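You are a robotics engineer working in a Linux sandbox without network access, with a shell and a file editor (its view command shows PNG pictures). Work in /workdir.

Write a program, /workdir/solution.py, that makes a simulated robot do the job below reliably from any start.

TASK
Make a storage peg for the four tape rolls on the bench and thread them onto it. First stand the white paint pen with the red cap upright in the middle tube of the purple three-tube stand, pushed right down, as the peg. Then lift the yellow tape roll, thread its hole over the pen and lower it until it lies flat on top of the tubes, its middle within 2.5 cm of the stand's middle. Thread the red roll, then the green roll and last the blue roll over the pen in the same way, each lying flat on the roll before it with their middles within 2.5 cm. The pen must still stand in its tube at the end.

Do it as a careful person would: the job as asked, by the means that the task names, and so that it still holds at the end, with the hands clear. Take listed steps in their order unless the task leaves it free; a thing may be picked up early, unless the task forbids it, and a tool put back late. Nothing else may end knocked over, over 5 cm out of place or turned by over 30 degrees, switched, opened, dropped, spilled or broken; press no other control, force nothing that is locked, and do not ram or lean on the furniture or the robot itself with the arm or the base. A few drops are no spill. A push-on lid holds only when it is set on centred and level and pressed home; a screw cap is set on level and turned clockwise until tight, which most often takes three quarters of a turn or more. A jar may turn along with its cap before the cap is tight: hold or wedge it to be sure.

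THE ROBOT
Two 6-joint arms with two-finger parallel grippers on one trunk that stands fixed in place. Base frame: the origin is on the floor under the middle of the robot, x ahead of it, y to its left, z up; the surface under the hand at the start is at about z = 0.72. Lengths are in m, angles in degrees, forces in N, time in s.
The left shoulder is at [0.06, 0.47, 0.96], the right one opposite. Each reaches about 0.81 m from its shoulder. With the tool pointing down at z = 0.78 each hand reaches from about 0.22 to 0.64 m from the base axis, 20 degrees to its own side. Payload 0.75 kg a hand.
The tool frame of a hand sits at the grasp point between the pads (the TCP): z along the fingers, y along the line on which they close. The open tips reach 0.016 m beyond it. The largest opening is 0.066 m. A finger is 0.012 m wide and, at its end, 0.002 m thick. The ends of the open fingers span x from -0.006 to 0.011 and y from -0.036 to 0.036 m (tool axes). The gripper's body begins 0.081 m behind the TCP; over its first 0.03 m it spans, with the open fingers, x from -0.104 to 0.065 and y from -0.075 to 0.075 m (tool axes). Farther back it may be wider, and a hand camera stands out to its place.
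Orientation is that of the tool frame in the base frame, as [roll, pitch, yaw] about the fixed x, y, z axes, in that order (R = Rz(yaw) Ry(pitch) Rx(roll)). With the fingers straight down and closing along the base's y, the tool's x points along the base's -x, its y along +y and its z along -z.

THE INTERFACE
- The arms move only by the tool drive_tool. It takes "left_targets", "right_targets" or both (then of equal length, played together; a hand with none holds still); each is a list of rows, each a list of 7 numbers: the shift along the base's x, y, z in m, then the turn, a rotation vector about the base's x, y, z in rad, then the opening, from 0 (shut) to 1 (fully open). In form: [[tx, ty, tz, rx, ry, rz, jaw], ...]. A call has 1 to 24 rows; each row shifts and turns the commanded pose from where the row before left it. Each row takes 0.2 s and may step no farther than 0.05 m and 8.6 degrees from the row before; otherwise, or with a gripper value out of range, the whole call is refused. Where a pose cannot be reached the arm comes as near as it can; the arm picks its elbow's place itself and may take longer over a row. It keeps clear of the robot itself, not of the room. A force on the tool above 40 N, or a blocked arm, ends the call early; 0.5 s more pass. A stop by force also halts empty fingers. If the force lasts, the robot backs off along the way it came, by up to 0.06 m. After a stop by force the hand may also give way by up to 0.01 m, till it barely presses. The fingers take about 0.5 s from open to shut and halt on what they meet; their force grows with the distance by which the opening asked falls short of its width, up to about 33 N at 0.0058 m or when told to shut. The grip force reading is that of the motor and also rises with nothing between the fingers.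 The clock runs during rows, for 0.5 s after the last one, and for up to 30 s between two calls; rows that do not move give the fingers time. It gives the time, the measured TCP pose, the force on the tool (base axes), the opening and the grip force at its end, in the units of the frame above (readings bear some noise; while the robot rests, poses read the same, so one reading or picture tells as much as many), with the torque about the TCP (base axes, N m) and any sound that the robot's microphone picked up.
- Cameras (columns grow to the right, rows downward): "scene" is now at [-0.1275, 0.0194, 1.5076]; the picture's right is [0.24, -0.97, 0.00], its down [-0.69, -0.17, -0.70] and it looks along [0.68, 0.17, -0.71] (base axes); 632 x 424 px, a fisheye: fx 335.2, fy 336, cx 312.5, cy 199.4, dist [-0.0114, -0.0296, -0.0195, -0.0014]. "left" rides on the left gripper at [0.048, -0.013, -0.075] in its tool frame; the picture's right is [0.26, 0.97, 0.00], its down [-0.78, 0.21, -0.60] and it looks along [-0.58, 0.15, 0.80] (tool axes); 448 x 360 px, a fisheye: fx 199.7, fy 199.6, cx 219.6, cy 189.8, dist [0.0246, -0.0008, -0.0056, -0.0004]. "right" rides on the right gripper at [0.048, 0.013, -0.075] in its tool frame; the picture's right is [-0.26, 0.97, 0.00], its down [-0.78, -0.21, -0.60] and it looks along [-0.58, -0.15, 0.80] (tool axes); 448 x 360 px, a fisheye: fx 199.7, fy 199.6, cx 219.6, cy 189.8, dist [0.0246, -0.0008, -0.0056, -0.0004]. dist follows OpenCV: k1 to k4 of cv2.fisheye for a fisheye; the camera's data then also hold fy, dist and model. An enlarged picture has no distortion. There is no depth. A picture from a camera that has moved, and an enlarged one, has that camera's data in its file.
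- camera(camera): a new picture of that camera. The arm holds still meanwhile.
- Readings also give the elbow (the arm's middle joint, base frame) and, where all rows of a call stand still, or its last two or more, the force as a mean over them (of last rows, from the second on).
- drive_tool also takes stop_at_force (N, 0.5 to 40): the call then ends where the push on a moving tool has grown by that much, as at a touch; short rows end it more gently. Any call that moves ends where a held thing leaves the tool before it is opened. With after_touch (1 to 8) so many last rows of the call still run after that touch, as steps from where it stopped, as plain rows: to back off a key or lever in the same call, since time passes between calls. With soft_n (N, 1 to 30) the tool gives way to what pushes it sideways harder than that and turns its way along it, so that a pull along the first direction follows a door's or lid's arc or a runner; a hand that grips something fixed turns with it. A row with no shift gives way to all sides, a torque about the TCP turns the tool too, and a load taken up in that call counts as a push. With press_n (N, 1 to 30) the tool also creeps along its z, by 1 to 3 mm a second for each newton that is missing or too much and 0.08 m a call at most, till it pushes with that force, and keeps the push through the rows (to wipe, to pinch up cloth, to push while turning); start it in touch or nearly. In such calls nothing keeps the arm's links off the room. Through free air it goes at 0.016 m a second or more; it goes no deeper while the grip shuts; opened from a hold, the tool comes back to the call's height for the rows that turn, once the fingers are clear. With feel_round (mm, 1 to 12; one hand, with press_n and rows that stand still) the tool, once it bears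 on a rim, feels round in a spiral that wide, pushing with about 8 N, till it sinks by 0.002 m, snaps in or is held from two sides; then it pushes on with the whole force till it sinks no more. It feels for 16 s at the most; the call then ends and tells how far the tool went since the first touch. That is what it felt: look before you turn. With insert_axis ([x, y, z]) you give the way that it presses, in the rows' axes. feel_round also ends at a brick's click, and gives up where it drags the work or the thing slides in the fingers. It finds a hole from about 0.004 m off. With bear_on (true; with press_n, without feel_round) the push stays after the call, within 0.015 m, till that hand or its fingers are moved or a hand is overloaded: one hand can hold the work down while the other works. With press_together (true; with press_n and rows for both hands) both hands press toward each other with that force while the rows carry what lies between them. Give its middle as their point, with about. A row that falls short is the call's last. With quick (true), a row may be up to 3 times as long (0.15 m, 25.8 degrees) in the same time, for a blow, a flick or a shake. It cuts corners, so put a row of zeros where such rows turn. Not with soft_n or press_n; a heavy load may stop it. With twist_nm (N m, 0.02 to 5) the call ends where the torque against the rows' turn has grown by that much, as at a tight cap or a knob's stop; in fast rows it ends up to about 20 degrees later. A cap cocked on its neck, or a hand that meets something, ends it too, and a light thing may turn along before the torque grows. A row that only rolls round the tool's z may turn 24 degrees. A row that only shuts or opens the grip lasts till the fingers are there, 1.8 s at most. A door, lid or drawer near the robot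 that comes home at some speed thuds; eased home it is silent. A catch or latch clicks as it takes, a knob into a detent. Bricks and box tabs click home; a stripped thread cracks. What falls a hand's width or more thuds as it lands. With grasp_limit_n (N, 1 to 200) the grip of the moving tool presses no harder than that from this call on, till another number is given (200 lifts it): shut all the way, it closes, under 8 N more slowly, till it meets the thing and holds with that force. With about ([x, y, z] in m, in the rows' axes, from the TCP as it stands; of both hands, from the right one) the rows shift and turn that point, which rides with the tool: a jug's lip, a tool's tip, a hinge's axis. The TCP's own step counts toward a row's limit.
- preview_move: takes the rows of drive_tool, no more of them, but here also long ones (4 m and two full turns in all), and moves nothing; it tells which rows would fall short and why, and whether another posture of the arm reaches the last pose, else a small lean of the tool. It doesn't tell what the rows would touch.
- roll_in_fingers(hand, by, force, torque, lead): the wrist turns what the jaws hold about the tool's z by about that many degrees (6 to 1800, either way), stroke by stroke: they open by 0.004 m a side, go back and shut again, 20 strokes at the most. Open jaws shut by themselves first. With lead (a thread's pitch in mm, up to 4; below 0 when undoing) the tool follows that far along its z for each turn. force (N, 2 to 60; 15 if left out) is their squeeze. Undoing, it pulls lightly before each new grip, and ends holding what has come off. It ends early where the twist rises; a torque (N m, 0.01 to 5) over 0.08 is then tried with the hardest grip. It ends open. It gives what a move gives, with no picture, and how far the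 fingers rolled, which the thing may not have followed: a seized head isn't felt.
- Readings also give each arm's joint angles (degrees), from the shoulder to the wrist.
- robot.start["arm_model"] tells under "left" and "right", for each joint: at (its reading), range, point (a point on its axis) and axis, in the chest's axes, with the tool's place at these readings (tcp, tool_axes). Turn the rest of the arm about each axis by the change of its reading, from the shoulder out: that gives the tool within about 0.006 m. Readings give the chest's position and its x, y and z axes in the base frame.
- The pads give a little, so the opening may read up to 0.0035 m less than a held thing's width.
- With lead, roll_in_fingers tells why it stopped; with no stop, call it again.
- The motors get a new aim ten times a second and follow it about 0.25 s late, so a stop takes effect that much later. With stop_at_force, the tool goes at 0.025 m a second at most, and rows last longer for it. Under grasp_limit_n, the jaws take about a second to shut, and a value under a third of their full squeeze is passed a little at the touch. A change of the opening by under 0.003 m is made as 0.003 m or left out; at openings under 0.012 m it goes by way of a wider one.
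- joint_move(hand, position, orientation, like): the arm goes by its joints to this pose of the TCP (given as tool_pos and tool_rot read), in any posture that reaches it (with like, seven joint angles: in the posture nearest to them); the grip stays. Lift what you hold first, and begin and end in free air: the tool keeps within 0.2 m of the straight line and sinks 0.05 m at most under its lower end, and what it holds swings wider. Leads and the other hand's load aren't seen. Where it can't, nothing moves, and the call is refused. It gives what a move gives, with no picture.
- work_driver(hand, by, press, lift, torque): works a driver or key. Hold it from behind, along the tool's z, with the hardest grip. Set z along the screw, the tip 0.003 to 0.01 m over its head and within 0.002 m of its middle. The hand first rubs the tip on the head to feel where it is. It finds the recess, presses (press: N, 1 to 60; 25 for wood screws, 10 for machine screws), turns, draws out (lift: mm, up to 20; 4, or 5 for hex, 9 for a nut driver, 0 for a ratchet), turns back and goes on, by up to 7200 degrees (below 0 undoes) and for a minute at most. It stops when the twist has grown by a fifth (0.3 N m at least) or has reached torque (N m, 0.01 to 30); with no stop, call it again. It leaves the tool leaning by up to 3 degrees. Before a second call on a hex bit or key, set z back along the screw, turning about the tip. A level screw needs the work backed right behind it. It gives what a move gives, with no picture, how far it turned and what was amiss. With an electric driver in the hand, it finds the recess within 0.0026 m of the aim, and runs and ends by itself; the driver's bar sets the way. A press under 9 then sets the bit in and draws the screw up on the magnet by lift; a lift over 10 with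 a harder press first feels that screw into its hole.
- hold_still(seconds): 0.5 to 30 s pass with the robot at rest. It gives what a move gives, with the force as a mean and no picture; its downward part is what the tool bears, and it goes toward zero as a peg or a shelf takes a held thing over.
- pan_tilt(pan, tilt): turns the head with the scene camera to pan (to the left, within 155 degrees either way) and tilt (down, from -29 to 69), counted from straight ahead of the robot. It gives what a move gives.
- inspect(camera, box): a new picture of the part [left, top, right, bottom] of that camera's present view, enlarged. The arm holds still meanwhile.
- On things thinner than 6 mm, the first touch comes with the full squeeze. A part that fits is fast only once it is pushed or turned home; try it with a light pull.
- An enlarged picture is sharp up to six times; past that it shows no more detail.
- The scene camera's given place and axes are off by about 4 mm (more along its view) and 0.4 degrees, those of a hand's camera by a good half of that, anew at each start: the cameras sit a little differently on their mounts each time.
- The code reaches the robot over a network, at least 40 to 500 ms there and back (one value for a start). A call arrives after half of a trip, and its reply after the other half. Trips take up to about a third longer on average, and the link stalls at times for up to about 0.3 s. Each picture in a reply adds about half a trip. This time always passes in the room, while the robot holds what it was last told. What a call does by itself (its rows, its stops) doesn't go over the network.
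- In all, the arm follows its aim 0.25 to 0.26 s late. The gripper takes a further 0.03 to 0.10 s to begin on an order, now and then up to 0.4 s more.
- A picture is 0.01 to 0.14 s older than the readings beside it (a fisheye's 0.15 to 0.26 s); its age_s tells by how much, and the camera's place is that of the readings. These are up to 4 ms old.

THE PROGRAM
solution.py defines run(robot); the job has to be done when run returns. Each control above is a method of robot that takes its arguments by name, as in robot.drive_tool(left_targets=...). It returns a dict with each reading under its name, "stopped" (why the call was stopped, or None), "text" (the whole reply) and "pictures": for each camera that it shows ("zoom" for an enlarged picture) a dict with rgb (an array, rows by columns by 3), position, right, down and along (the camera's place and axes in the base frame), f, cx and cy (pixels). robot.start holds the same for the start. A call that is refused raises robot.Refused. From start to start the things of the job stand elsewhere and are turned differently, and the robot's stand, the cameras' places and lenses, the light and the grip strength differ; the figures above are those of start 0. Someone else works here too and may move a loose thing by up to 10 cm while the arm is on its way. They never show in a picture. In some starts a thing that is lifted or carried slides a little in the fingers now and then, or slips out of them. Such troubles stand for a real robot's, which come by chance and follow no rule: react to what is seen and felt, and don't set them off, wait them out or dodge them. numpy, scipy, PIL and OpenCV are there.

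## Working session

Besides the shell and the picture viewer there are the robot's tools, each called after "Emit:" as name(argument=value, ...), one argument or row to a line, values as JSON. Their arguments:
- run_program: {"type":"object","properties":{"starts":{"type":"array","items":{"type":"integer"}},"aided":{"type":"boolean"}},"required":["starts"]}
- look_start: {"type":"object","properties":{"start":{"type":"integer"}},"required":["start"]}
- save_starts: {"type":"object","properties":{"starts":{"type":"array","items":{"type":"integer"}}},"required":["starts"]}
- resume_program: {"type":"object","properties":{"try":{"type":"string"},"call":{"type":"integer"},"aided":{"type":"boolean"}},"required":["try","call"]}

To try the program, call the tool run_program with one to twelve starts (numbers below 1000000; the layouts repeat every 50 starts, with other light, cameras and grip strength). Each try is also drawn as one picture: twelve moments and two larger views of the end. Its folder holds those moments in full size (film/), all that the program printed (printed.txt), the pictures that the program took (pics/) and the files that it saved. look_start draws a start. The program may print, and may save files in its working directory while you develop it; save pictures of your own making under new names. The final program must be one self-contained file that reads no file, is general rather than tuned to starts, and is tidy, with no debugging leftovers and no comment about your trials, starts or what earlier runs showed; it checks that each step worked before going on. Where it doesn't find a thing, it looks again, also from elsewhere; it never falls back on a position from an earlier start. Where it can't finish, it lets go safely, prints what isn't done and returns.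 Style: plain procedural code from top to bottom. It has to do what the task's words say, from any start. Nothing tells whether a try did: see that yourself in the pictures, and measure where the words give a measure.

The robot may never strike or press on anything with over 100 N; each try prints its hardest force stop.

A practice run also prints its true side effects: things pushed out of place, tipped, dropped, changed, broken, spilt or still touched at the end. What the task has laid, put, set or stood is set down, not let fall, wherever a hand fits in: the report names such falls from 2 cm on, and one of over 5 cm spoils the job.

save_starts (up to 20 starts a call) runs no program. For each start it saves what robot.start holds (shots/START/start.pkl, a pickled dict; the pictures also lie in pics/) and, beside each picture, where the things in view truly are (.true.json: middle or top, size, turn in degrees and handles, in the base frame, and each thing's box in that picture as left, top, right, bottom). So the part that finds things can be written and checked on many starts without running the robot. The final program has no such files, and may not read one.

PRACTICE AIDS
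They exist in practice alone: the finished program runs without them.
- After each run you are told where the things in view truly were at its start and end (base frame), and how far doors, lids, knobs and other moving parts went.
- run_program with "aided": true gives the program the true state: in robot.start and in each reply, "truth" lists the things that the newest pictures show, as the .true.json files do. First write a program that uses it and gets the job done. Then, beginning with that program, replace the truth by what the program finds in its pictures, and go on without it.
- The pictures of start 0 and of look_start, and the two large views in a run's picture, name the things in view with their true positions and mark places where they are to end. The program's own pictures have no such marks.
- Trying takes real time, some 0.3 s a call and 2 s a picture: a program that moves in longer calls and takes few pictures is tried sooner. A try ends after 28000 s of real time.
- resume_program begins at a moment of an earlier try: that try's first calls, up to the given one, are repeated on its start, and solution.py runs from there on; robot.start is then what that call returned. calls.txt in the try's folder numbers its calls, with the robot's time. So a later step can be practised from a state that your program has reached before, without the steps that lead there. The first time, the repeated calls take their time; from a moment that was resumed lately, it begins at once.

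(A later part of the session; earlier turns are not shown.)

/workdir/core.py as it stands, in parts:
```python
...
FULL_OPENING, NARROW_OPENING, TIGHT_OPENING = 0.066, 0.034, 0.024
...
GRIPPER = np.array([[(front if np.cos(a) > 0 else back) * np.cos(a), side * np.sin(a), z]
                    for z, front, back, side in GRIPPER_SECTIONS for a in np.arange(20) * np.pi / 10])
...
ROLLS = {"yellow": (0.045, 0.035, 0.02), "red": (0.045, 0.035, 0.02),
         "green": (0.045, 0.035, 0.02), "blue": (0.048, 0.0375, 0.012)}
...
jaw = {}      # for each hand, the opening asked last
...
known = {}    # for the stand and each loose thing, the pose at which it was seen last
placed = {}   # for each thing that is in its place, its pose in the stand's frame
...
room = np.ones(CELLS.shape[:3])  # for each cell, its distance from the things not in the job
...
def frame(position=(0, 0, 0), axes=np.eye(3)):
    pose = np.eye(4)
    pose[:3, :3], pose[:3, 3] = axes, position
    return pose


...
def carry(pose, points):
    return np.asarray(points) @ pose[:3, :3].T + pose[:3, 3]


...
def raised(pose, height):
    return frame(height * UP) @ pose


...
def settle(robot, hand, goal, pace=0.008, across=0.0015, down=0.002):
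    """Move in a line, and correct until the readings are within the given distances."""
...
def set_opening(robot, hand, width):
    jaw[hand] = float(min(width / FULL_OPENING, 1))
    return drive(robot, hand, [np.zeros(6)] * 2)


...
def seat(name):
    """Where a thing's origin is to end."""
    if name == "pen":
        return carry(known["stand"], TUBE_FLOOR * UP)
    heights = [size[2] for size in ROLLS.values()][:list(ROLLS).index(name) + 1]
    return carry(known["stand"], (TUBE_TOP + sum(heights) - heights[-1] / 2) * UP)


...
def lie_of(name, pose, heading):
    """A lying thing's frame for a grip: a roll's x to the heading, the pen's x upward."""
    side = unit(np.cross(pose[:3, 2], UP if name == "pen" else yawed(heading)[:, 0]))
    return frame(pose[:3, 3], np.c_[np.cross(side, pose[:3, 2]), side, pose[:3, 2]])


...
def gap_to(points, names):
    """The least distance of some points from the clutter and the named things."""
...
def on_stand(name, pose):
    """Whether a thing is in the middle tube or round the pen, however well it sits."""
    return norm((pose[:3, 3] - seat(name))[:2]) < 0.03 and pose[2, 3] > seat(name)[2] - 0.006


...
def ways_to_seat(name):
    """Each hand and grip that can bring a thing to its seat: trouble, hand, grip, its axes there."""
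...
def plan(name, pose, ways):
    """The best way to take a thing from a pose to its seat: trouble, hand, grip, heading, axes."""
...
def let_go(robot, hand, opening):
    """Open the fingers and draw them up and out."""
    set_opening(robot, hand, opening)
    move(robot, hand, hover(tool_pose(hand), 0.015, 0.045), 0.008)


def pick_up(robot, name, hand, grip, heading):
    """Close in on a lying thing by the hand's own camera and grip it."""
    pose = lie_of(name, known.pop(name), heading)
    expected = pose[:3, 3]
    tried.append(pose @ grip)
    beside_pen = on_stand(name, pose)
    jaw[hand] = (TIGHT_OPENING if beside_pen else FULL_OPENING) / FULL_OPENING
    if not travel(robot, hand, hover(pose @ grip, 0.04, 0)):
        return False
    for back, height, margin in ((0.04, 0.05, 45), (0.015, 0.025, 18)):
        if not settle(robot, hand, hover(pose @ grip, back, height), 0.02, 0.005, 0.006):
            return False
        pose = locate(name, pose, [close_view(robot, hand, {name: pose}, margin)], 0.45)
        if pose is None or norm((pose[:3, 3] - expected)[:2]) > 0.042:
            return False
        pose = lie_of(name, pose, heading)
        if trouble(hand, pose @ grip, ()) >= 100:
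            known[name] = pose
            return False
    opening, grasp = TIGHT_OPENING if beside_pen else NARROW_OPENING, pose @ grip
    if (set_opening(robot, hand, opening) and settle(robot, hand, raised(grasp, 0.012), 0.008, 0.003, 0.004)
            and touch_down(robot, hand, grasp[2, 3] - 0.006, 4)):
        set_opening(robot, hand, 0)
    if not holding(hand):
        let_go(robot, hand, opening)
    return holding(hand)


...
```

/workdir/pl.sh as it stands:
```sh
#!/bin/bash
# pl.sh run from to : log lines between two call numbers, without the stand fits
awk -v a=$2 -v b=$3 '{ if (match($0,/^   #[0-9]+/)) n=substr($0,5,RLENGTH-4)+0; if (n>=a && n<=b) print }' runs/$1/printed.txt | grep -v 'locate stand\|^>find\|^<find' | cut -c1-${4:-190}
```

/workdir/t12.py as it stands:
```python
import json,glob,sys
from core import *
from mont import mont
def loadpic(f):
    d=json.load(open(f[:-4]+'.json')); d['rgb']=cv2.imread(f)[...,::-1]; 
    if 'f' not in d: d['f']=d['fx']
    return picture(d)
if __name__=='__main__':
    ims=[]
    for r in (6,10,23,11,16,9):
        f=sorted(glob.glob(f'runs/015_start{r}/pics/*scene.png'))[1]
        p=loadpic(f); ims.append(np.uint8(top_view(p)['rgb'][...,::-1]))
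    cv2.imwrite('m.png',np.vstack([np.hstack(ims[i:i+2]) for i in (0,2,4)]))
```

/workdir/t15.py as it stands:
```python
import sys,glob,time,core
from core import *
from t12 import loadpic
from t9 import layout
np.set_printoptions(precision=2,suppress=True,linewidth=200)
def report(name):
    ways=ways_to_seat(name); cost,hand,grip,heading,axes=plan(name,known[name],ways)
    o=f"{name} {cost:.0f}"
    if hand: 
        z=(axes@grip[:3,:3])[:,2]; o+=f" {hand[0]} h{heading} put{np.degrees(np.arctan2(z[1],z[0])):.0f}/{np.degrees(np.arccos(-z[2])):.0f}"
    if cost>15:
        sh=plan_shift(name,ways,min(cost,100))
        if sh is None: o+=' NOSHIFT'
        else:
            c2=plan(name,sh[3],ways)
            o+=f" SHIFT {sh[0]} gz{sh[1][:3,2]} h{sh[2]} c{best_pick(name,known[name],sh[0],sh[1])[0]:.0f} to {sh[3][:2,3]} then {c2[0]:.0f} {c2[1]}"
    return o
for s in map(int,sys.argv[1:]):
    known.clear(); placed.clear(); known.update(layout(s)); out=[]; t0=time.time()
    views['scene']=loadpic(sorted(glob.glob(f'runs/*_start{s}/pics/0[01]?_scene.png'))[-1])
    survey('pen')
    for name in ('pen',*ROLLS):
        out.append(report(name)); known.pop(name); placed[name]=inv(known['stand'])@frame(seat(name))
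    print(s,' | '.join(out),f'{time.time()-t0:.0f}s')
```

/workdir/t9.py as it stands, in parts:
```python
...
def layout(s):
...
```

View /workdir/m.png

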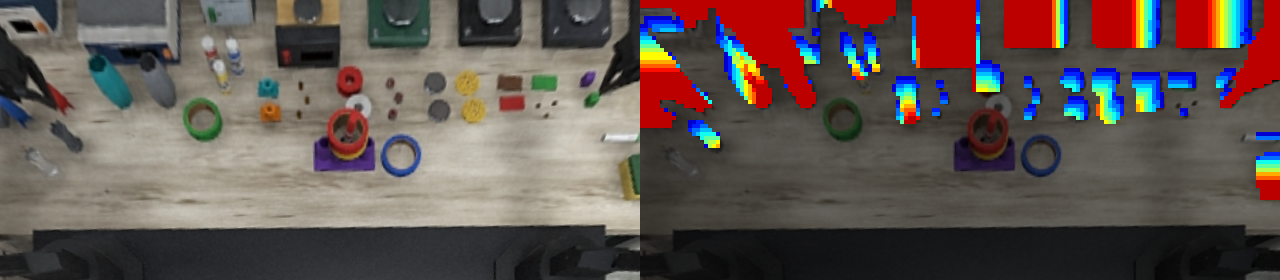

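```bash
cd /workdir && cat > t17.py <<'E'
import sys; S=sys.argv[1:]; sys.argv=sys.argv[:1]
from t15 import *
for s in map(int,S) if S else range(40):
    known.clear(); placed.clear(); known.update(layout(s)); out=[]; t0=time.time(); room[:]=1
    if 'pen' not in known or 'stand' not in known: print(s,'missing'); continue
    for name in ('pen',*ROLLS):
        ways=ways_to_seat(name); cost,hand,grip,heading,axes=plan(name,known[name],ways)
        g=gap_to(carry(lie_of(name,known[name],heading)@grip,GRIPPER),set(known)-{name})
        out.append(report(name)+f' g{g*1000:.0f}'); known.pop(name); placed[name]=inv(known['stand'])@frame(seat(name))
    print(s,' | '.join(out),f'{time.time()-t0:.0f}s')
E
python3 t17.py | cut -c1-260; ./pl.sh 015_start11 15 40
```

```text
0 pen 5 l h0 put-80/50 g30 | yellow 5 l h30 put-70/45 g48 | red 5 l h-20 put-65/45 g96 | green 4 l h-60 put-65/45 g233 | blue 5 r h70 put55/45 g115 1s
1 pen 8 l h0 put-80/60 g22 | yellow 5 l h-80 put-80/45 g69 | red 6 l h-30 put-80/45 g44 | green 4 l h-60 put-80/45 g308 | blue 5 r h-10 put70/45 g99 1s
2 pen 4 l h0 put-80/50 g75 | yellow 4 l h-70 put-75/45 g47 | red 5 l h-20 put-75/45 g48 | green 4 l h-50 put-75/45 g195 | blue 6 r h70 put45/45 g241 1s
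3 pen 8 l h0 put-80/60 g66 | yellow 6 l h-90 put-75/45 g87 | red 5 l h-30 put-75/45 g84 | green 4 l h-60 put-75/45 g117 | blue 6 r h70 put45/45 g213 1s
4 pen 8 l h0 put-80/60 g81 | yellow 5 l h-80 put-80/45 g26 | red 6 l h-30 put-80/45 g29 | green 4 l h-60 put-80/45 g317 | blue 4 r h70 put80/45 g99 1s
5 pen 9 l h0 put-80/60 g79 | yellow 5 l h-90 put-80/45 g51 | red 5 r h-20 put75/45 g106 | green 4 l h-60 put-80/45 g141 | blue 4 r h60 put75/45 g284 1s
6 pen 262 r h0 put80/60 SHIFT right gz[-0.97  0.    0.26] h0 c5 to [ 0.37 -0.36] then 4 right g42 | yellow 6 l h-90 put-80/45 g79 | red 6 r h90 put85/45 g28 | green 4 l h-70 put-80/45 g321 | blue 4 r h-30 put80/45 g19 3s
7 pen 8 l h0 put-80/60 g19 | yellow 5 l h10 put-70/45 g55 | red 6 r h90 put80/45 g19 | green 5 l h-60 put-70/45 g303 | blue 4 r h60 put75/45 g206 1s
8 pen 8 l h0 put-80/60 g52 | yellow 6 l h-80 put-80/45 g9 | red 5 l h-30 put-75/45 g65 | green 4 l h-70 put-75/45 g247 | blue 5 r h70 put70/45 g127 1s
9 pen 4 l h0 put-80/50 g49 | yellow 5 l h40 put-75/45 g73 | red 5 l h-10 put-75/45 g53 | green 4 l h-60 put-70/45 g239 | blue 6 r h70 put40/45 g171 1s
10 pen 5 l h0 put-75/50 g109 | yellow 6 l h-80 put-55/45 g59 | red 5 r h-10 put70/45 g79 | green 5 l h-60 put-55/45 g231 | blue 4 r h60 put65/45 g165 1s
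11 pen 25 l h0 put-80/60 NOSHIFT g-2 | yellow 6 l h-90 put-80/45 g56 | red 6 l h-90 put-75/45 g19 | green 4 l h-60 put-75/45 g121 | blue 5 r h70 put60/45 g190 3s
12 pen 5 l h0 put-80/50 g97 | yellow 5 l h-80 put-70/45 g26 | red 5 r h-20 put65/45 g116 | green 4 l h-60 put-65/45 g282 | blue 4 r h60 put60/45 g253 1s
13 pen 8 r h0 put80/60 g94 | yellow 6 r h40 put80/45 g94 | red 5 r h80 put75/45 g17 | green 5 l h-70 put-65/45 g257 | blue 4 r h70 put75/45 g203 1s
14 pen 8 l h0 put-80/60 g71 | yellow 5 l h-80 put-80/45 g51 | red 5 l h-30 put-80/45 g74 | green 4 l h-60 put-80/45 g262 | blue 4 r h70 put70/45 g183 1s
15 pen 8 l h0 put-80/60 g39 | yellow 5 l h-80 put-80/45 g26 | red 4 l h-20 put-80/45 g47 | green 4 l h-60 put-75/45 g172 | blue 5 r h-10 put65/45 g116 1s
16 pen 263 l h0 put-85/60 SHIFT left gz[-0.97  0.    0.26] h0 c4 to [0.37 0.18] then 5 left g96 | yellow 7 l h-90 put-85/45 g9 | red 6 r h90 put85/45 g22 | green 5 l h-70 put-80/45 g322 | blue 4 r h70 put80/45 g88 2s
17 pen 5 r h0 put80/50 g85 | yellow 5 l h10 put-65/45 g53 | red 4 r h-20 put75/45 g82 | green 5 l h-60 put-65/45 g242 | blue 4 r h60 put75/45 g196 1s
18 pen 8 l h0 put-80/60 g53 | yellow 5 l h-80 put-75/45 g50 | red 5 l h-20 put-75/45 g85 | green 4 l h-50 put-75/45 g265 | blue 5 r h70 put60/45 g157 1s
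19 pen 8 l h0 put-80/60 g80 | yellow 5 l h-90 put-80/45 g61 | red 5 l h-20 put-80/45 g64 | green 4 l h-50 put-80/45 g276 | blue 5 r h70 put65/45 g206 1s
20 pen 5 r h0 put80/50 g79 | yellow 7 l h30 put-40/45 g90 | red 4 r h-20 put75/45 g81 | green 6 l h-60 put-40/45 g356 | blue 4 r h60 put70/45 g77 1s
21 pen 8 l h0 put-80/60 g71 | yellow 5 l h-80 put-80/45 g43 | red 5 l h-30 put-80/45 g57 | green 4 l h-60 put-75/45 g325 | blue 5 r h-10 put70/45 g98 1s
22 pen 5 l h0 put-80/50 g26 | yellow 5 l h30 put-70/45 g151 | red 5 l h-20 put-70/45 g90 | green 4 l h-60 put-70/45 g189 | blue 5 r h70 put60/45 g151 1s
23 pen 4 l h0 put-75/50 g104 | yellow 4 l h-70 put-70/45 g33 | red 5 l h-30 put-70/45 g83 | green 4 l h-50 put-70/45 g178 | blue 7 r h70 put40/50 g219 1s
24 pen 5 r h0 put75/50 g97 | yellow 5 l h20 put-65/45 g118 | red 5 r h-20 put60/45 g37 | green 4 l h-60 put-65/45 g205 | blue 5 r h70 put60/45 g242 1s
25 pen 8 r h0 put80/60 g91 | yellow 5 l h20 put-75/45 g93 | red 5 r h80 put80/45 g34 | green 5 l h-70 put-70/45 g190 | blue 4 r h70 put75/45 g226 1s
26 pen 263 r h0 put80/60 SHIFT right gz[-0.97  0.    0.26] h0 c5 to [ 0.3 -0.1] then 7 left g88 | yellow 6 l h-90 put-80/45 g35 | red 6 r h90 put85/45 g9 | green 4 l h-70 put-80/45 g315 | blue 4 r h70 put80/45 g65 2s
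27 pen 8 l h0 put-80/60 g94 | yellow 5 l h-80 put-80/45 g64 | red 5 l h-20 put-75/45 g73 | green 4 l h-50 put-75/45 g287 | blue 5 r h-10 put65/45 g111 1s
28 pen 8 l h0 put-80/60 g26 | yellow 5 l h-80 put-80/45 g26 | red 6 l h-40 put-80/45 g39 | green 4 l h-60 put-80/45 g231 | blue 5 r h70 put70/45 g189 1s
29 pen 262 l h0 put-80/60 SHIFT left gz[-0.97  0.    0.26] h0 c4 to [0.29 0.16] then 8 right g53 | yellow 6 l h-90 put-85/45 g23 | red 7 r h90 put85/45 g20 | green 4 l h-70 put-85/45 g183 | blue 5 r h-40 put80/45 g147 2s
30 pen 8 l h0 put-80/60 g74 | yellow 6 l h-80 put-80/45 g13 | red 6 r h90 put70/45 g30 | green 4 l h-70 put-80/45 g260 | blue 5 r h70 put70/45 g231 1s
31 pen 8 r h0 put80/60 g92 | yellow 5 l h20 put-75/45 g118 | red 5 r h-20 put70/45 g64 | green 4 l h-60 put-70/45 g259 | blue 4 r h70 put70/45 g190 1s
32 pen 8 l h0 put-80/60 g71 | yellow 5 l h-80 put-75/45 g31 | red 5 l h-40 put-75/45 g66 | green 4 l h-60 put-75/45 g249 | blue 4 r h70 put75/45 g85 1s
33 pen 8 l h0 put-80/60 g71 | yellow 5 l h-80 put-80/45 g30 | red 4 l h-20 put-75/45 g80 | green 4 l h-70 put-75/45 g218 | blue 6 r h-10 put45/45 g163 1s
34 pen 8 l h0 put-80/60 g95 | yellow 5 l h30 put-75/45 g32 | red 5 r h80 put75/45 g22 | green 4 l h-70 put-75/45 g257 | blue 4 r h70 put75/45 g138 1s
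35 pen 8 l h0 put-80/60 g75 | yellow 5 l h-80 put-80/45 g17 | red 6 l h-40 put-80/45 g46 | green 4 l h-60 put-80/45 g321 | blue 4 r h70 put80/45 g123 1s
36 pen 8 r h0 put80/60 g84 | yellow 5 l h10 put-75/45 g49 | red 5 r h80 put80/45 g21 | green 5 l h-60 put-75/45 g236 | blue 4 r h70 put80/45 g114 1s
37 pen 5 l h0 put-80/50 g75 | yellow 5 l h30 put-70/45 g137 | red 5 r h-10 put70/45 g113 | green 4 l h-50 put-65/45 g338 | blue 4 r h60 put70/45 g175 1s
38 pen 263 r h0 put85/60 SHIFT right gz[-0.97  0.    0.26] h0 c5 to [ 0.37 -0.12] then 7 right g68 | yellow 6 l h-90 put-85/45 g31 | red 5 r h80 put85/45 g17 | green 4 l h-70 put-85/45 g244 | blue 5 r h70 put85/45 g243 1s
39 pen 4 l h0 put-80/50 g67 | yellow 4 l h-70 put-75/45 g51 | red 5 l h-20 put-75/45 g50 | green 4 l h-60 put-75/45 g116 | blue 6 r h70 put45/45 g269 1s
   #15 t21.2 l n2 p[0.2923, 0.0487, 0.7682] q[71, 39, 0, 95, -36, 44, 99] F[-4.7, 13.1, 5.4] w0.034
   #16 t23.0 l n4 p[0.3051, 0.0454, 0.7466] q[70, 42, 0, 94, -39, 42, 101] F[-6.2, 14.6, 6.1] w0.034
   #17 t24.8 l n5 p[0.3056, 0.0453, 0.7347] q[70, 44, 0, 93, -40, 41, 102] F[-8.0, 16.2, 12.2] w0.0346 press
   #18 t26.6 l n5 p[0.3057, 0.045, 0.7347] q[70, 44, 0, 93, -40, 41, 102] F[-5.8, 10.5, 10.4] w0.035 press
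   #19 t27.6 l n1 p[0.3054, 0.0452, 0.7347] q[70, 44, 0, 93, -40, 41, 102] F[-2.5, 5.5, -1.2] w0.0343
   #20 t28.8 l n1 p[0.3053, 0.0452, 0.7348] q[70, 44, 0, 93, -40, 41, 102] F[-2.1, 1.4, -5.2] w0.034
   #21 t30.0 l n1 p[0.3055, 0.0453, 0.735] q[70, 44, 0, 93, -39, 41, 102] F[-0.6, 2.6, -5.7] w0.034
   #22 t31.0 l n1 p[0.3056, 0.046, 0.7353] q[70, 44, 0, 93, -39, 42, 101] F[1.0, -0.9, -7.8] w0.034
   #23 t32.5 l n2 p[0.3058, 0.0458, 0.7358] q[70, 44, 0, 93, -39, 42, 101] F[-0.3, -2.7, -0.5] w0.0146
<pick_up True
>bring ['pen', 'left'] call 23
   #24 t38.2 l n24 p[0.2944, 0.0744, 0.8669] q[50, 25, 0, 97, 28, 56, 76] F[5.8, -8.1, 1.7] w0.0146
   #25 t41.7 l n13 p[0.4417, 0.1066, 0.8739] q[29, 28, 0, 108, 93, 41, 55] F[3.7, -0.9, 4.4] w0.0146
>lower ['pen', 'left'] call 25
   #26 t44.9 r n12 p[0.4339, -0.02, 0.9473] q[42, 27, 0, 84, 44, 39, -65] F[-11.6, -11.2, -0.2] w0.066
MEASURE [27, 28] pen sup 0.82 off [-25.3   3.5  67.4] ax [ 1.2 -5.4] dguess [-22.9   4.3  -9.9] TRUE [-24.  -2. 129.] tilt 5 ERR [ 0.1 -0.3 -0.4]
   #29 t48.0 l n4 p[0.466, 0.1112, 0.863] q[26, 34, 0, 105, 99, 46, 47] F[-13.1, 4.4, 5.4] w0.0146
MEASURE [30, 31] pen sup 0.79 off [-1.6 -0.8 56.9] ax [0.6 0.1] dguess [-2.3 -0.6 -0.9] TRUE [ -1.   0. 120.] tilt 1 ERR [ 0.  -0.7 -1.6]
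   #32 t50.8 l n2 p[0.4675, 0.1109, 0.8529] q[26, 35, 0, 105, 101, 47, 45] F[-12.9, 4.2, 6.4] w0.0146
MEASURE [33, 34] pen sup 0.81 off [-0.4 -1.5 47.2] ax [0.1 0.4] dguess [-0.1  0.2 -0. ] TRUE [ -1.  -1. 110.] tilt 1 ERR [ 0.7 -0.  -1.3]
   #35 t53.2 l n1 p[0.4682, 0.1122, 0.851] q[26, 36, 0, 104, 100, 47, 45] F[-6.5, 4.4, 4.7] w0.0146
MEASURE [36, 37] pen sup 0.79 off [ 1.1  0.8 44.8] ax [-0.1 -0.3] dguess [ 0.6  0.2 -0.2] TRUE [  1.   1. 107.] tilt 0 ERR [ 0.  -0.5 -0.7]
   #38 t56.2 l n3 p[0.4681, 0.1125, 0.8344] q[26, 38, 0, 104, 103, 47, 42] F[-10.0, 3.9, 6.7] w0.0146
   #39 t57.3 l n1 p[0.4681, 0.1126, 0.8323] q[26, 38, 0, 104, 103, 47, 41] F[-6.9, 3.4, 6.6] w0.0146
MEASURE [40, 41] pen sup 0.80 off [ 0.2 -0.  26.8] ax [-0.1  0.2] dguess [-1.1 -0.6  0.7] TRUE [ 0.  1. 89.] tilt 1 ERR [ 0.  -0.8 -0.7]
```

```bash
cd /workdir && python3 - <<'E'
s=open('core.py').read()
def rep(a,b,n=1):
    global s
    assert s.count(a)==n,(s.count(a),a)
    s=s.replace(a,b)
rep('''    beside_pen = on_stand(name, pose)
    jaw[hand] = (TIGHT_OPENING if beside_pen else FULL_OPENING) / FULL_OPENING
''','''    opening = NARROW_OPENING if gap_to(carry(pose @ grip, GRIPPER), known) > 0.004 else TIGHT_OPENING
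    jaw[hand] = TIGHT_OPENING / FULL_OPENING if on_stand(name, pose) else 1.0
''')
rep('''    opening, grasp = TIGHT_OPENING if beside_pen else NARROW_OPENING, pose @ grip
    if (set_opening(robot, hand, opening) and settle(robot, hand, raised(grasp, 0.012), 0.008, 0.003, 0.004)
''','''    set_opening(robot, hand, opening)
    grasp = pose @ grip
    if (settle(robot, hand, raised(grasp, 0.012), 0.008, opening / 11, 0.004)
''')
open('core.py','w').write(s)
E
cat core.py dbg.py > solution.py; python3 -c "import solution"
```

```text
(no output)
```

Emit:
run_program(
  starts=[6,9,11,26,13,39],
  aided=true,
)

```text
start 6: the program ran to its end; ended at 371 s after 276 calls; force stops 0; side effects: none; picture: runs/021_start6/film.png
truly, at the start (base frame, m): paint pen middle [0.259, -0.02, 0.728], turned -90.0 degrees; paint pen stand middle well top [0.4, -0.068, 0.728], turned 90.0 degrees; tape roll middle [0.279, 0.142, 0.73], turned 64.0 degrees; assembly bench top [0.61, -0.05, 0.72], turned 0.0 degrees; tape roll middle [0.268, -0.139, 0.73], turned -83.0 degrees; tape roll middle [0.454, 0.323, 0.73], turned -180.0 degrees; masking tape middle [0.401, -0.204, 0.726], turned 0.0 degrees; printed mount middle [0.51, 0.115, 0.729], turned -88.0 degrees; paint pot cap middle [0.575, 0.225, 0.772], turned -92.0 degrees; paint pot middle [0.575, 0.225, 0.747], turned -92.0 degrees; printed mount middle [0.57, 0.12, 0.729], turned -95.0 degrees; paint pen stand middle [0.4, -0.068, 0.744], turned 90.0 degrees; paint pot cap middle [0.625, 0.195, 0.772], turned -88.0 degrees; ball bearing middle [0.505, -0.185, 0.723], turned -92.0 degrees; brass insert middle [0.575, 0.04, 0.726], turned -95.0 degrees; paint pot cap middle [0.63, 0.25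, 0.772], turned -95.0 degrees
truly, at the end (base frame, m): paint pen middle [0.399, -0.068, 0.79], turned -168.0 degrees; paint pen stand middle well top [0.405, -0.065, 0.728], turned 90.0 degrees; tape roll middle [0.406, -0.062, 0.778], turned 66.0 degrees; assembly bench top [0.61, -0.05, 0.72], turned 0.0 degrees; tape roll middle [0.405, -0.069, 0.798], turned -92.0 degrees; tape roll middle [0.408, -0.065, 0.818], turned 154.0 degrees; masking tape middle [0.409, -0.066, 0.834], turned 104.0 degrees; game turret middle [0.44, 0.6, 0.748], turned -95.0 degrees; game turret middle [0.38, 0.66, 0.748], turned -88.0 degrees; printed vase middle [0.552, 0.48, 0.765], turned 0.0 degrees; printed vase middle [0.551, 0.371, 0.765], turned 20.0 degrees; leather key tag middle [0.53, -0.48, 0.722], turned -88.0 degrees; badge front middle [0.512, -0.385, 0.723], turned -88.0 degrees; toy rocket middle [0.53, 0.62, 0.757], turned -95.0 degrees; leather key tag middle [0.58, -0.475, 0.722], turned -95.0 degrees; badge back middle [0.512, -0.3, 0.723], turned -88.0 degrees
truly, parts that move: insert press power switch turns from 0 (shut) to 24 (open) degrees: -0 at the start, -0 to -0 on the way, -0 at the end; bench scale tare button slides from 0 (shut) to 3 (open) mm: -0 at the start, -0 to -0 on the way, -0 at the end; bench scale power switch turns from 0 (shut) to 24 (open) degrees: -0 at the start, -0 to -0 on the way, -0 at the end
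] q[-5, -20, 0, 126, 4, 65, -22] F[12.0, 0.5, 0.3] w0.0659
MEASURE [274, 275] blue sup 0.92 off [ 5.  -0.8  0.2] ax [0.5 0.1] dguess [ 5.  -0.8  0.2] tilt 0 ERR [1.  0.2 0.2]
MEASURE [274, 275] cap sup 0.83 off [ 2.1 -0.  -0. ] ax [-7.8 -3.2] dguess [-1.   0.  -1.3] TRUE [-6. -3. 62.] tilt 9 ERR [-7.6 -3.4 51.7]
<check [np.True_, True]
<put_in_place None
The pen stands in the middle tube with the four rolls round it.
............................................................................................................................................................................................................................................................................................................
............................................................................................................................................................................................................................................................................................................
............................................................................................................................................................................................................................................................................................................
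............................................................................................................................................................................................................................................................................................................
............................................................................................................................................................................................................................................................................................................
............................................................................................................................................................................................................................................................................................................
EVENTS ['pen', 'yellow', 'red', 'green', 'blue'] ['rej-pen#9', 'rej-pen#10', 'rej-pen#11', 'rej-pen#14', 'TEXT#28', 'STOP#28', 'lay_down(right)#30', 'shift_over(pen)#30', 'rej-pen#36', 'rej-pen#37', 'rej-pen#38', 'lay_down(right)#63', 'shift_over(pen)#63'] real 662 cpu 27

start 9: the program ran to its end; ended at 352 s after 208 calls; force stops 0; side effects: none; picture: runs/021_start9/film.png
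truly, at the start (base frame, m): paint pen middle [0.359, 0.08, 0.728], turned -90.0 degrees; paint pen stand middle well top [0.5, 0.103, 0.728], turned 90.0 degrees; tape roll middle [0.41, 0.285, 0.73], turned 177.0 degrees; assembly bench top [0.71, 0.05, 0.72], turned 0.0 degrees; tape roll middle [0.38, -0.028, 0.73], turned 96.0 degrees; tape roll middle [0.462, 0.427, 0.73], turned 158.0 degrees; masking tape middle [0.5, -0.15, 0.726], turned 0.0 degrees; paint pen cap middle [0.305, 0.08, 0.728], turned -90.0 degrees; paint pot cap middle [0.675, 0.325, 0.772], turned -92.0 degrees; paint pen stand middle [0.5, 0.103, 0.744], turned 90.0 degrees; printed mount middle [0.61, 0.215, 0.729], turned -88.0 degrees; paint pot middle [0.675, 0.325, 0.747], turned -92.0 degrees; printed vase middle [0.651, 0.471, 0.765], turned 20.0 degrees; paint pot cap middle [0.725, 0.295, 0.772], turned -88.0 degrees; printed mount middle [0.67, 0.22, 0.729], turned -95.0 degrees; ball bearing middle [0.605, -0.085, 0.723], turned -92.0 degrees
truly, at the end (base frame, m): paint pen middle [0.505, 0.101, 0.789], turned 20.0 degrees; paint pen stand middle well top [0.502, 0.102, 0.728], turned 90.0 degrees; tape roll middle [0.509, 0.103, 0.778], turned 168.0 degrees; assembly bench top [0.71, 0.05, 0.72], turned 0.0 degrees; tape roll middle [0.506, 0.101, 0.798], turned 31.0 degrees; tape roll middle [0.508, 0.1, 0.818], turned 145.0 degrees; masking tape middle [0.507, 0.1, 0.834], turned 52.0 degrees; sponge middle [0.44, -0.68, 0.736]; game turret middle [0.54, 0.7, 0.748], turned -95.0 degrees; paint pen middle [0.54, -0.661, 0.728], turned 0.0 degrees; printed vase middle [0.651, 0.471, 0.765], turned 20.0 degrees; game turret middle [0.48, 0.76, 0.748], turned -88.0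 degrees; printed vase middle [0.652, 0.58, 0.765], turned 0.0 degrees; test cube middle [0.63, -0.57, 0.73], turned -88.0 degrees; leather key tag middle [0.63, -0.38, 0.722], turned -88.0 degrees; paint pen cap middle [0.54, -0.715, 0.729], turned 0.0 degrees
truly, parts that move: insert press power switch turns from 0 (shut) to 24 (open) degrees: -0 at the start, -0 to -0 on the way, -0 at the end; insert press ram slides from 0 (shut) to 58 (open) mm: -0 at the start, -0 to -0 on the way, -0 at the end
-0.6  0.3 57.3] d[ 0.3 -0.  -0.3 -0.  -0.   0. ]
 [207] locate stand sup 0.95 [495.1 106.  711.2] ax[ 1.1 -1.2 57.3] d[-11.5   6.2 -13.6   1.5   1.7   0.8]
   #208 t351.8 l n11 p[0.3292, 0.4792, 0.982] q[-4, -21, 0, 127, 4, 65, -22] F[13.2, 0.1, 2.5] w0.0658
MEASURE [206, 207] blue sup 0.97 off [ 4.4 -2.   0.3] ax [-0.1  0.3] dguess [ 4.4 -2.   0.3] tilt 0 ERR [-0.6 -0.   0.2]
MEASURE [206, 207] cap sup 1.00 off [ 3.3 -0.7 -0.6] ax [-1.2  0.4] dguess [ 1.  -0.4  0.3] TRUE [ 3. -1. 61.] tilt 0 ERR [-2.1  1.  53.4]
<check [np.True_, True]
<put_in_place None
The pen stands in the middle tube with the four rolls round it.
............................................................................................................................................................................................................................................................................................................
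............................................................................................................................................................................................................................................................................................................
............................................................................................................................................................................................................................................................................................................
............................................................................................................................................................................................................................................................................................................
............................................................................................................................................................................................................................................................................................................
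............................................................................................................................................................................................................................................................................................................
EVENTS ['pen', 'yellow', 'red', 'green', 'blue'] [] real 594 cpu 18

start 11: the program ran to its end; ended at 321 s after 205 calls; force stops 0; side effects: none; picture: runs/021_start11/film.png
truly, at the start (base frame, m): paint pen middle [0.309, 0.03, 0.728], turned -90.0 degrees; paint pen stand middle well top [0.455, 0.09, 0.728], turned 90.0 degrees; tape roll middle [0.316, 0.23, 0.73], turned -174.0 degrees; assembly bench top [0.66, 0.0, 0.72], turned 0.0 degrees; tape roll middle [0.31, -0.042, 0.73], turned 5.0 degrees; tape roll middle [0.515, 0.269, 0.73], turned -40.0 degrees; masking tape middle [0.45, -0.2, 0.726], turned 0.0 degrees; ball bearing middle [0.555, -0.135, 0.723], turned -92.0 degrees; idler wheel middle [0.562, -0.05, 0.729], turned -88.0 degrees; ball bearing middle [0.595, -0.15, 0.723], turned -88.0 degrees; paint pen stand middle [0.455, 0.09, 0.744], turned 90.0 degrees; paint pen cap middle [0.255, 0.03, 0.728], turned -90.0 degrees; badge back middle [0.562, -0.25, 0.723], turned -88.0 degrees; ball bearing middle [0.63, -0.13, 0.723], turned -95.0 degrees; paint pot cap middle [0.625, 0.275, 0.772], turned -92.0 degrees; idler wheel middle [0.63, -0.03, 0.729], turned -95.0 degrees
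truly, at the end (base frame, m): paint pen middle [0.455, 0.087, 0.789], turned 2.0 degrees; paint pen stand middle well top [0.455, 0.09, 0.728], turned 90.0 degrees; tape roll middle [0.455, 0.091, 0.778], turned -164.0 degrees; assembly bench top [0.66, 0.0, 0.72], turned 0.0 degrees; tape roll middle [0.461, 0.091, 0.798], turned 23.0 degrees; tape roll middle [0.456, 0.09, 0.818], turned -60.0 degrees; masking tape middle [0.457, 0.089, 0.834], turned 55.0 degrees; game turret middle [0.49, 0.65, 0.748], turned -95.0 degrees; game turret middle [0.43, 0.71, 0.748], turned -88.0 degrees; printed vase middle [0.602, 0.53, 0.765], turned 0.0 degrees; printed vase middle [0.601, 0.421, 0.765], turned 20.0 degrees; sponge middle [0.39, -0.73, 0.736]; leather key tag middle [0.58, -0.43, 0.722], turned -88.0 degrees; badge front middle [0.562, -0.335, 0.723], turned -88.0 degrees; paint pen middle [0.49, -0.711, 0.728], turned 0.0 degrees; test cube middle [0.58, -0.62, 0.73], turned -88.0 degrees
truly, parts that move: insert press power switch turns from 0 (shut) to 24 (open) degrees: -0 at the start, -0 to -0 on the way, -0 at the end; bench scale tare button slides from 0 (shut) to 3 (open) mm: -0 at the start, -0 to -0 on the way, -0 at the end
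 ] ax[-0.1 -0.3 57.3] d[-0.1 -0.   0.2 -0.  -0.  -0. ]
 [204] locate stand sup 0.96 [463.2  88.5 726.6] ax[ 0.5  2.2 57.3] d[17.4 -9.9  7.6 -2.5  0.7  1.6]
   #205 t321.2 l n12 p[0.3286, 0.4814, 0.9799] q[-5, -20, 0, 127, 4, 65, -22] F[13.5, 0.2, 1.1] w0.066
MEASURE [203, 204] blue sup 0.95 off [ 1.9 -0.9  0.1] ax [ 0.9 -0.3] dguess [ 1.9 -0.9  0.1] tilt 0 ERR [-0.1  0.1  0.1]
MEASURE [203, 204] cap sup 0.98 off [-0.5 -2.2 -0.6] ax [ 0.2 -0.6] dguess [-0.3  0.2  0. ] TRUE [ 0. -3. 61.] tilt 0 ERR [-0.2 -0.5 53.4]
<check [np.True_, True]
<put_in_place None
The pen stands in the middle tube with the four rolls round it.
............................................................................................................................................................................................................................................................................................................
............................................................................................................................................................................................................................................................................................................
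............................................................................................................................................................................................................................................................................................................
............................................................................................................................................................................................................................................................................................................
............................................................................................................................................................................................................................................................................................................
............................................................................................................................................................................................................................................................................................................
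EVENTS ['pen', 'yellow', 'red', 'green', 'blue'] [] real 571 cpu 19

start 26: the program ran to its end; ended at 361 s after 284 calls; force stops 0; side effects: none; picture: runs/021_start26/film.png
truly, at the start (base frame, m): paint pen middle [0.259, -0.02, 0.728], turned -90.0 degrees; paint pen stand middle well top [0.393, -0.066, 0.728], turned 90.0 degrees; tape roll middle [0.286, 0.255, 0.73], turned -62.0 degrees; assembly bench top [0.61, -0.05, 0.72], turned 0.0 degrees; tape roll middle [0.3, -0.2, 0.73], turned 0.0 degrees; tape roll middle [0.444, 0.32, 0.73], turned 165.0 degrees; masking tape middle [0.41, -0.21, 0.726], turned -178.0 degrees; paint pen stand middle [0.393, -0.066, 0.744], turned 90.0 degrees; ball bearing middle [0.505, -0.185, 0.723], turned -92.0 degrees; idler wheel middle [0.512, -0.1, 0.729], turned -88.0 degrees; ball bearing middle [0.545, -0.2, 0.723], turned -88.0 degrees; paint pot cap middle [0.575, 0.225, 0.772], turned -92.0 degrees; badge back middle [0.512, -0.3, 0.723], turned -88.0 degrees; ball bearing middle [0.58, -0.18, 0.723], turned -95.0 degrees; idler wheel middle [0.58, -0.08, 0.729], turned -95.0 degrees; printed mount middle [0.51, 0.115, 0.729], turned -88.0 degrees
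truly, at the end (base frame, m): paint pen middle [0.393, -0.069, 0.789], turned 6.0 degrees; paint pen stand middle well top [0.394, -0.067, 0.728], turned 90.0 degrees; tape roll middle [0.398, -0.071, 0.778], turned -70.0 degrees; assembly bench top [0.61, -0.05, 0.72], turned 0.0 degrees; tape roll middle [0.395, -0.07, 0.798], turned -4.0 degrees; tape roll middle [0.398, -0.069, 0.818], turned 148.0 degrees; masking tape middle [0.397, -0.067, 0.834], turned -163.0 degrees; game turret middle [0.44, 0.6, 0.748], turned -95.0 degrees; game turret middle [0.38, 0.66, 0.748], turned -88.0 degrees; printed vase middle [0.552, 0.48, 0.765], turned 0.0 degrees; printed vase middle [0.551, 0.371, 0.765], turned 20.0 degrees; leather key tag middle [0.53, -0.48, 0.722], turned -88.0 degrees; badge front middle [0.512, -0.385, 0.723], turned -88.0 degrees; toy rocket middle [0.53, 0.62, 0.757], turned -95.0 degrees; leather key tag middle [0.58, -0.475, 0.722], turned -95.0 degrees; badge back middle [0.512, -0.3, 0.723], turned -88.0 degrees
truly, parts that move: insert press power switch turns from 0 (shut) to 24 (open) degrees: -0 at the start, -0 to -0 on the way, -0 at the end; bench scale power switch turns from 0 (shut) to 24 (open) degrees: -0 at the start, -0 to -0 on the way, -0 at the end
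ax[-0.3  0.1 57.3] d[ 4.8 -3.4 -2.7 -0.3  0.1  2.2]
   #284 t361.2 l n11 p[0.3302, 0.4784, 0.9842] q[-4, -20, 0, 126, 4, 66, -22] F[12.9, 0.5, 2.4] w0.066
MEASURE [282, 283] blue sup 0.95 off [ 4.3  0.2 -0.2] ax [ 0.4 -0.5] dguess [ 4.3  0.2 -0.2] tilt 0 ERR [ 1.3  0.2 -0.2]
MEASURE [282, 283] cap sup 0.98 off [-0.7 -2.9 -1.1] ax [-0.1 -0.1] dguess [-0.3 -0.7 -1. ] TRUE [-1. -2. 61.] tilt 0 ERR [ 0.  -1.  52.9]
<check [np.True_, True]
<put_in_place None
The pen stands in the middle tube with the four rolls round it.
............................................................................................................................................................................................................................................................................................................
............................................................................................................................................................................................................................................................................................................
............................................................................................................................................................................................................................................................................................................
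............................................................................................................................................................................................................................................................................................................
............................................................................................................................................................................................................................................................................................................
............................................................................................................................................................................................................................................................................................................
EVENTS ['pen', 'yellow', 'red', 'green', 'blue'] ['rej-pen#9', 'rej-pen#10', 'rej-pen#11', 'lay_down(left)#36', 'shift_over(pen)#36', 'pick_up(green)#181'] real 696 cpu 25

start 13: the program ran to its end; ended at 312 s after 196 calls; force stops 0; side effects: none; picture: runs/021_start13/film.png
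truly, at the start (base frame, m): paint pen middle [0.309, -0.07, 0.728], turned -90.0 degrees; paint pen stand middle well top [0.46, -0.086, 0.728], turned 90.0 degrees; tape roll middle [0.327, 0.157, 0.73], turned -98.0 degrees; assembly bench top [0.66, -0.1, 0.72], turned 0.0 degrees; tape roll middle [0.35, -0.25, 0.73], turned 0.0 degrees; tape roll middle [0.446, 0.256, 0.73], turned -9.0 degrees; masking tape middle [0.41, -0.381, 0.726], turned 90.0 degrees; paint pen stand middle [0.46, -0.086, 0.744], turned 90.0 degrees; ball bearing middle [0.555, -0.235, 0.723], turned -92.0 degrees; idler wheel middle [0.562, -0.15, 0.729], turned -88.0 degrees; ball bearing middle [0.595, -0.25, 0.723], turned -88.0 degrees; paint pen cap middle [0.255, -0.07, 0.728], turned -90.0 degrees; badge back middle [0.562, -0.35, 0.723], turned -88.0 degrees; ball bearing middle [0.63, -0.23, 0.723], turned -95.0 degrees; idler wheel middle [0.63, -0.13, 0.729], turned -95.0 degrees; badge back middle [0.63, -0.34, 0.723], turned -95.0 degrees
truly, at the end (base frame, m): paint pen middle [0.462, -0.083, 0.789], turned 173.0 degrees; paint pen stand middle well top [0.461, -0.085, 0.728], turned 90.0 degrees; tape roll middle [0.466, -0.082, 0.778], turned -63.0 degrees; assembly bench top [0.66, -0.1, 0.72], turned 0.0 degrees; tape roll middle [0.463, -0.085, 0.798], turned -8.0 degrees; tape roll middle [0.465, -0.084, 0.818], turned -11.0 degrees; masking tape middle [0.466, -0.086, 0.834], turned 99.0 degrees; game turret middle [0.43, 0.61, 0.748], turned -88.0 degrees; game turret middle [0.49, 0.55, 0.748], turned -95.0 degrees; badge front middle [0.562, -0.435, 0.723], turned -88.0 degrees; printed vase middle [0.602, 0.43, 0.765], turned 0.0 degrees; toy rocket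 middle [0.58, 0.57, 0.757], turned -95.0 degrees; leather key tag middle [0.58, -0.53, 0.722], turned -88.0 degrees; badge back middle [0.562, -0.35, 0.723], turned -88.0 degrees; toy rocket middle [0.55, 0.67, 0.757], turned -88.0 degrees; printed vase middle [0.601, 0.321, 0.765], turned 20.0 degrees
truly, parts that move: insert press power switch turns from 0 (shut) to 24 (open) degrees: -0 at the start, -0 to -0 on the way, -0 at the end
0.5 -0.2 57.3] d[-0.1  0.   0.1  0.  -0.  -0. ]
 [195] locate stand sup 0.93 [441.5 -81.2 721.5] ax[ 4.4  0.1 57.1] d[-21.9   1.8   3.7  -0.3   4.9   1.1]
   #196 t312.0 l n12 p[0.3302, 0.4792, 0.9923] q[-4, -21, 0, 125, 3, 67, -21] F[11.0, 0.2, 1.3] w0.0657
MEASURE [194, 195] blue sup 0.95 off [ 5.2 -1.1 -0.3] ax [ 0.2 -0.5] dguess [ 5.2 -1.1 -0.3] tilt 0 ERR [ 0.2 -0.1 -0.3]
MEASURE [194, 195] cap sup 0.96 off [ 1.3  1.9 -0.8] ax [-0.7 -0.1] dguess [ 1.2 -0.8  0.1] TRUE [ 1.  2. 61.] tilt 0 ERR [-1.2 -0.4 53.2]
<check [np.True_, True]
<put_in_place None
The pen stands in the middle tube with the four rolls round it.
............................................................................................................................................................................................................................................................................................................
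............................................................................................................................................................................................................................................................................................................
............................................................................................................................................................................................................................................................................................................
............................................................................................................................................................................................................................................................................................................
............................................................................................................................................................................................................................................................................................................
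............................................................................................................................................................................................................................................................................................................
EVENTS ['pen', 'yellow', 'red', 'green', 'blue'] [] real 646 cpu 17

start 39: the program ran to its end; ended at 380 s after 291 calls; force stops 0; side effects: none; picture: runs/021_start39/film.png
truly, at the start (base frame, m): paint pen middle [0.359, 0.08, 0.728], turned -90.0 degrees; paint pen stand middle well top [0.471, 0.132, 0.728], turned 90.0 degrees; tape roll middle [0.39, 0.284, 0.73], turned 124.0 degrees; assembly bench top [0.71, 0.05, 0.72], turned 0.0 degrees; tape roll middle [0.405, -0.084, 0.73], turned -95.0 degrees; tape roll middle [0.543, 0.307, 0.73], turned 100.0 degrees; masking tape middle [0.395, -0.221, 0.726], turned 88.0 degrees; paint pen stand middle [0.471, 0.132, 0.744], turned 90.0 degrees; paint pen cap middle [0.305, 0.08, 0.728], turned -90.0 degrees; printed mount middle [0.61, 0.215, 0.729], turned -88.0 degrees; paint pot cap middle [0.675, 0.325, 0.772], turned -92.0 degrees; paint pot middle [0.675, 0.325, 0.747], turned -92.0 degrees; printed mount middle [0.67, 0.22, 0.729], turned -95.0 degrees; ball bearing middle [0.605, -0.085, 0.723], turned -92.0 degrees; idler wheel middle [0.612, 0.0, 0.729], turned -88.0 degrees; paint pot cap middle [0.725, 0.295, 0.772], turned -88.0 degrees
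truly, at the end (base frame, m): paint pen middle [0.469, 0.157, 0.79], turned -3.0 degrees; paint pen stand middle well top [0.469, 0.15, 0.728], turned 90.0 degrees; tape roll middle [0.473, 0.155, 0.778], turned 130.0 degrees; assembly bench top [0.71, 0.05, 0.72], turned 0.0 degrees; tape roll middle [0.47, 0.154, 0.798], turned -141.0 degrees; tape roll middle [0.473, 0.149, 0.818], turned 88.0 degrees; masking tape middle [0.467, 0.146, 0.834], turned 28.0 degrees; sponge middle [0.44, -0.68, 0.736]; paint pen cap middle [0.469, 0.167, 0.843], turned -3.0 degrees; game turret middle [0.54, 0.7, 0.748], turned -95.0 degrees; paint pen middle [0.54, -0.661, 0.728], turned 0.0 degrees; printed vase middle [0.651, 0.471, 0.765], turned 20.0 degrees; game turret middle [0.48, 0.76, 0.748], turned -88.0 degrees; printed vase middle [0.652, 0.58, 0.765], turned 0.0 degrees; test cube middle [0.63, -0.57, 0.73], turned -88.0 degrees; paint pen cap middle [0.54, -0.715, 0.729], turned 0.0 degrees
truly, parts that move: insert press power switch turns from 0 (shut) to 24 (open) degrees: -0 at the start, -0 to -0 on the way, -0 at the end; bench scale tare button slides from 0 (shut) to 3 (open) mm: -0 at the start, -0 to -0 on the way, -0 at the end
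 0.9772] q[-4, -20, 0, 128, 4, 64, -22] F[13.8, -0.2, -0.3] w0.0659
MEASURE [289, 290] blue sup 0.98 off [-1.9 -3.8  0.3] ax [-0.   0.2] dguess [-1.9 -3.8  0.3] tilt 0 ERR [0.1 0.2 0.3]
MEASURE [289, 290] cap sup 0.79 off [ 0.4 -3.3  0.5] ax [-0.8  9.6] dguess [-0.6 -5.7  1.2] TRUE [  0.  17. 115.] tilt 10 ERR [-1.1 -1.  -1.2]
<check [np.True_, True]
<put_in_place None
The pen stands in the middle tube with the four rolls round it.
............................................................................................................................................................................................................................................................................................................
............................................................................................................................................................................................................................................................................................................
............................................................................................................................................................................................................................................................................................................
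............................................................................................................................................................................................................................................................................................................
............................................................................................................................................................................................................................................................................................................
............................................................................................................................................................................................................................................................................................................
EVENTS ['pen', 'yellow', 'red', 'green', 'blue'] ['lower(blue)#199', 'lay_down(right)#208', 'bring(blue)#208', 'rej-blue#210', 'check(blue)#212', 'lower(blue)#232', 'lay_down(right)#243', 'bring(blue)#243', 'rej-blue#246', 'check(blue)#248'] real 820 cpu 24
```

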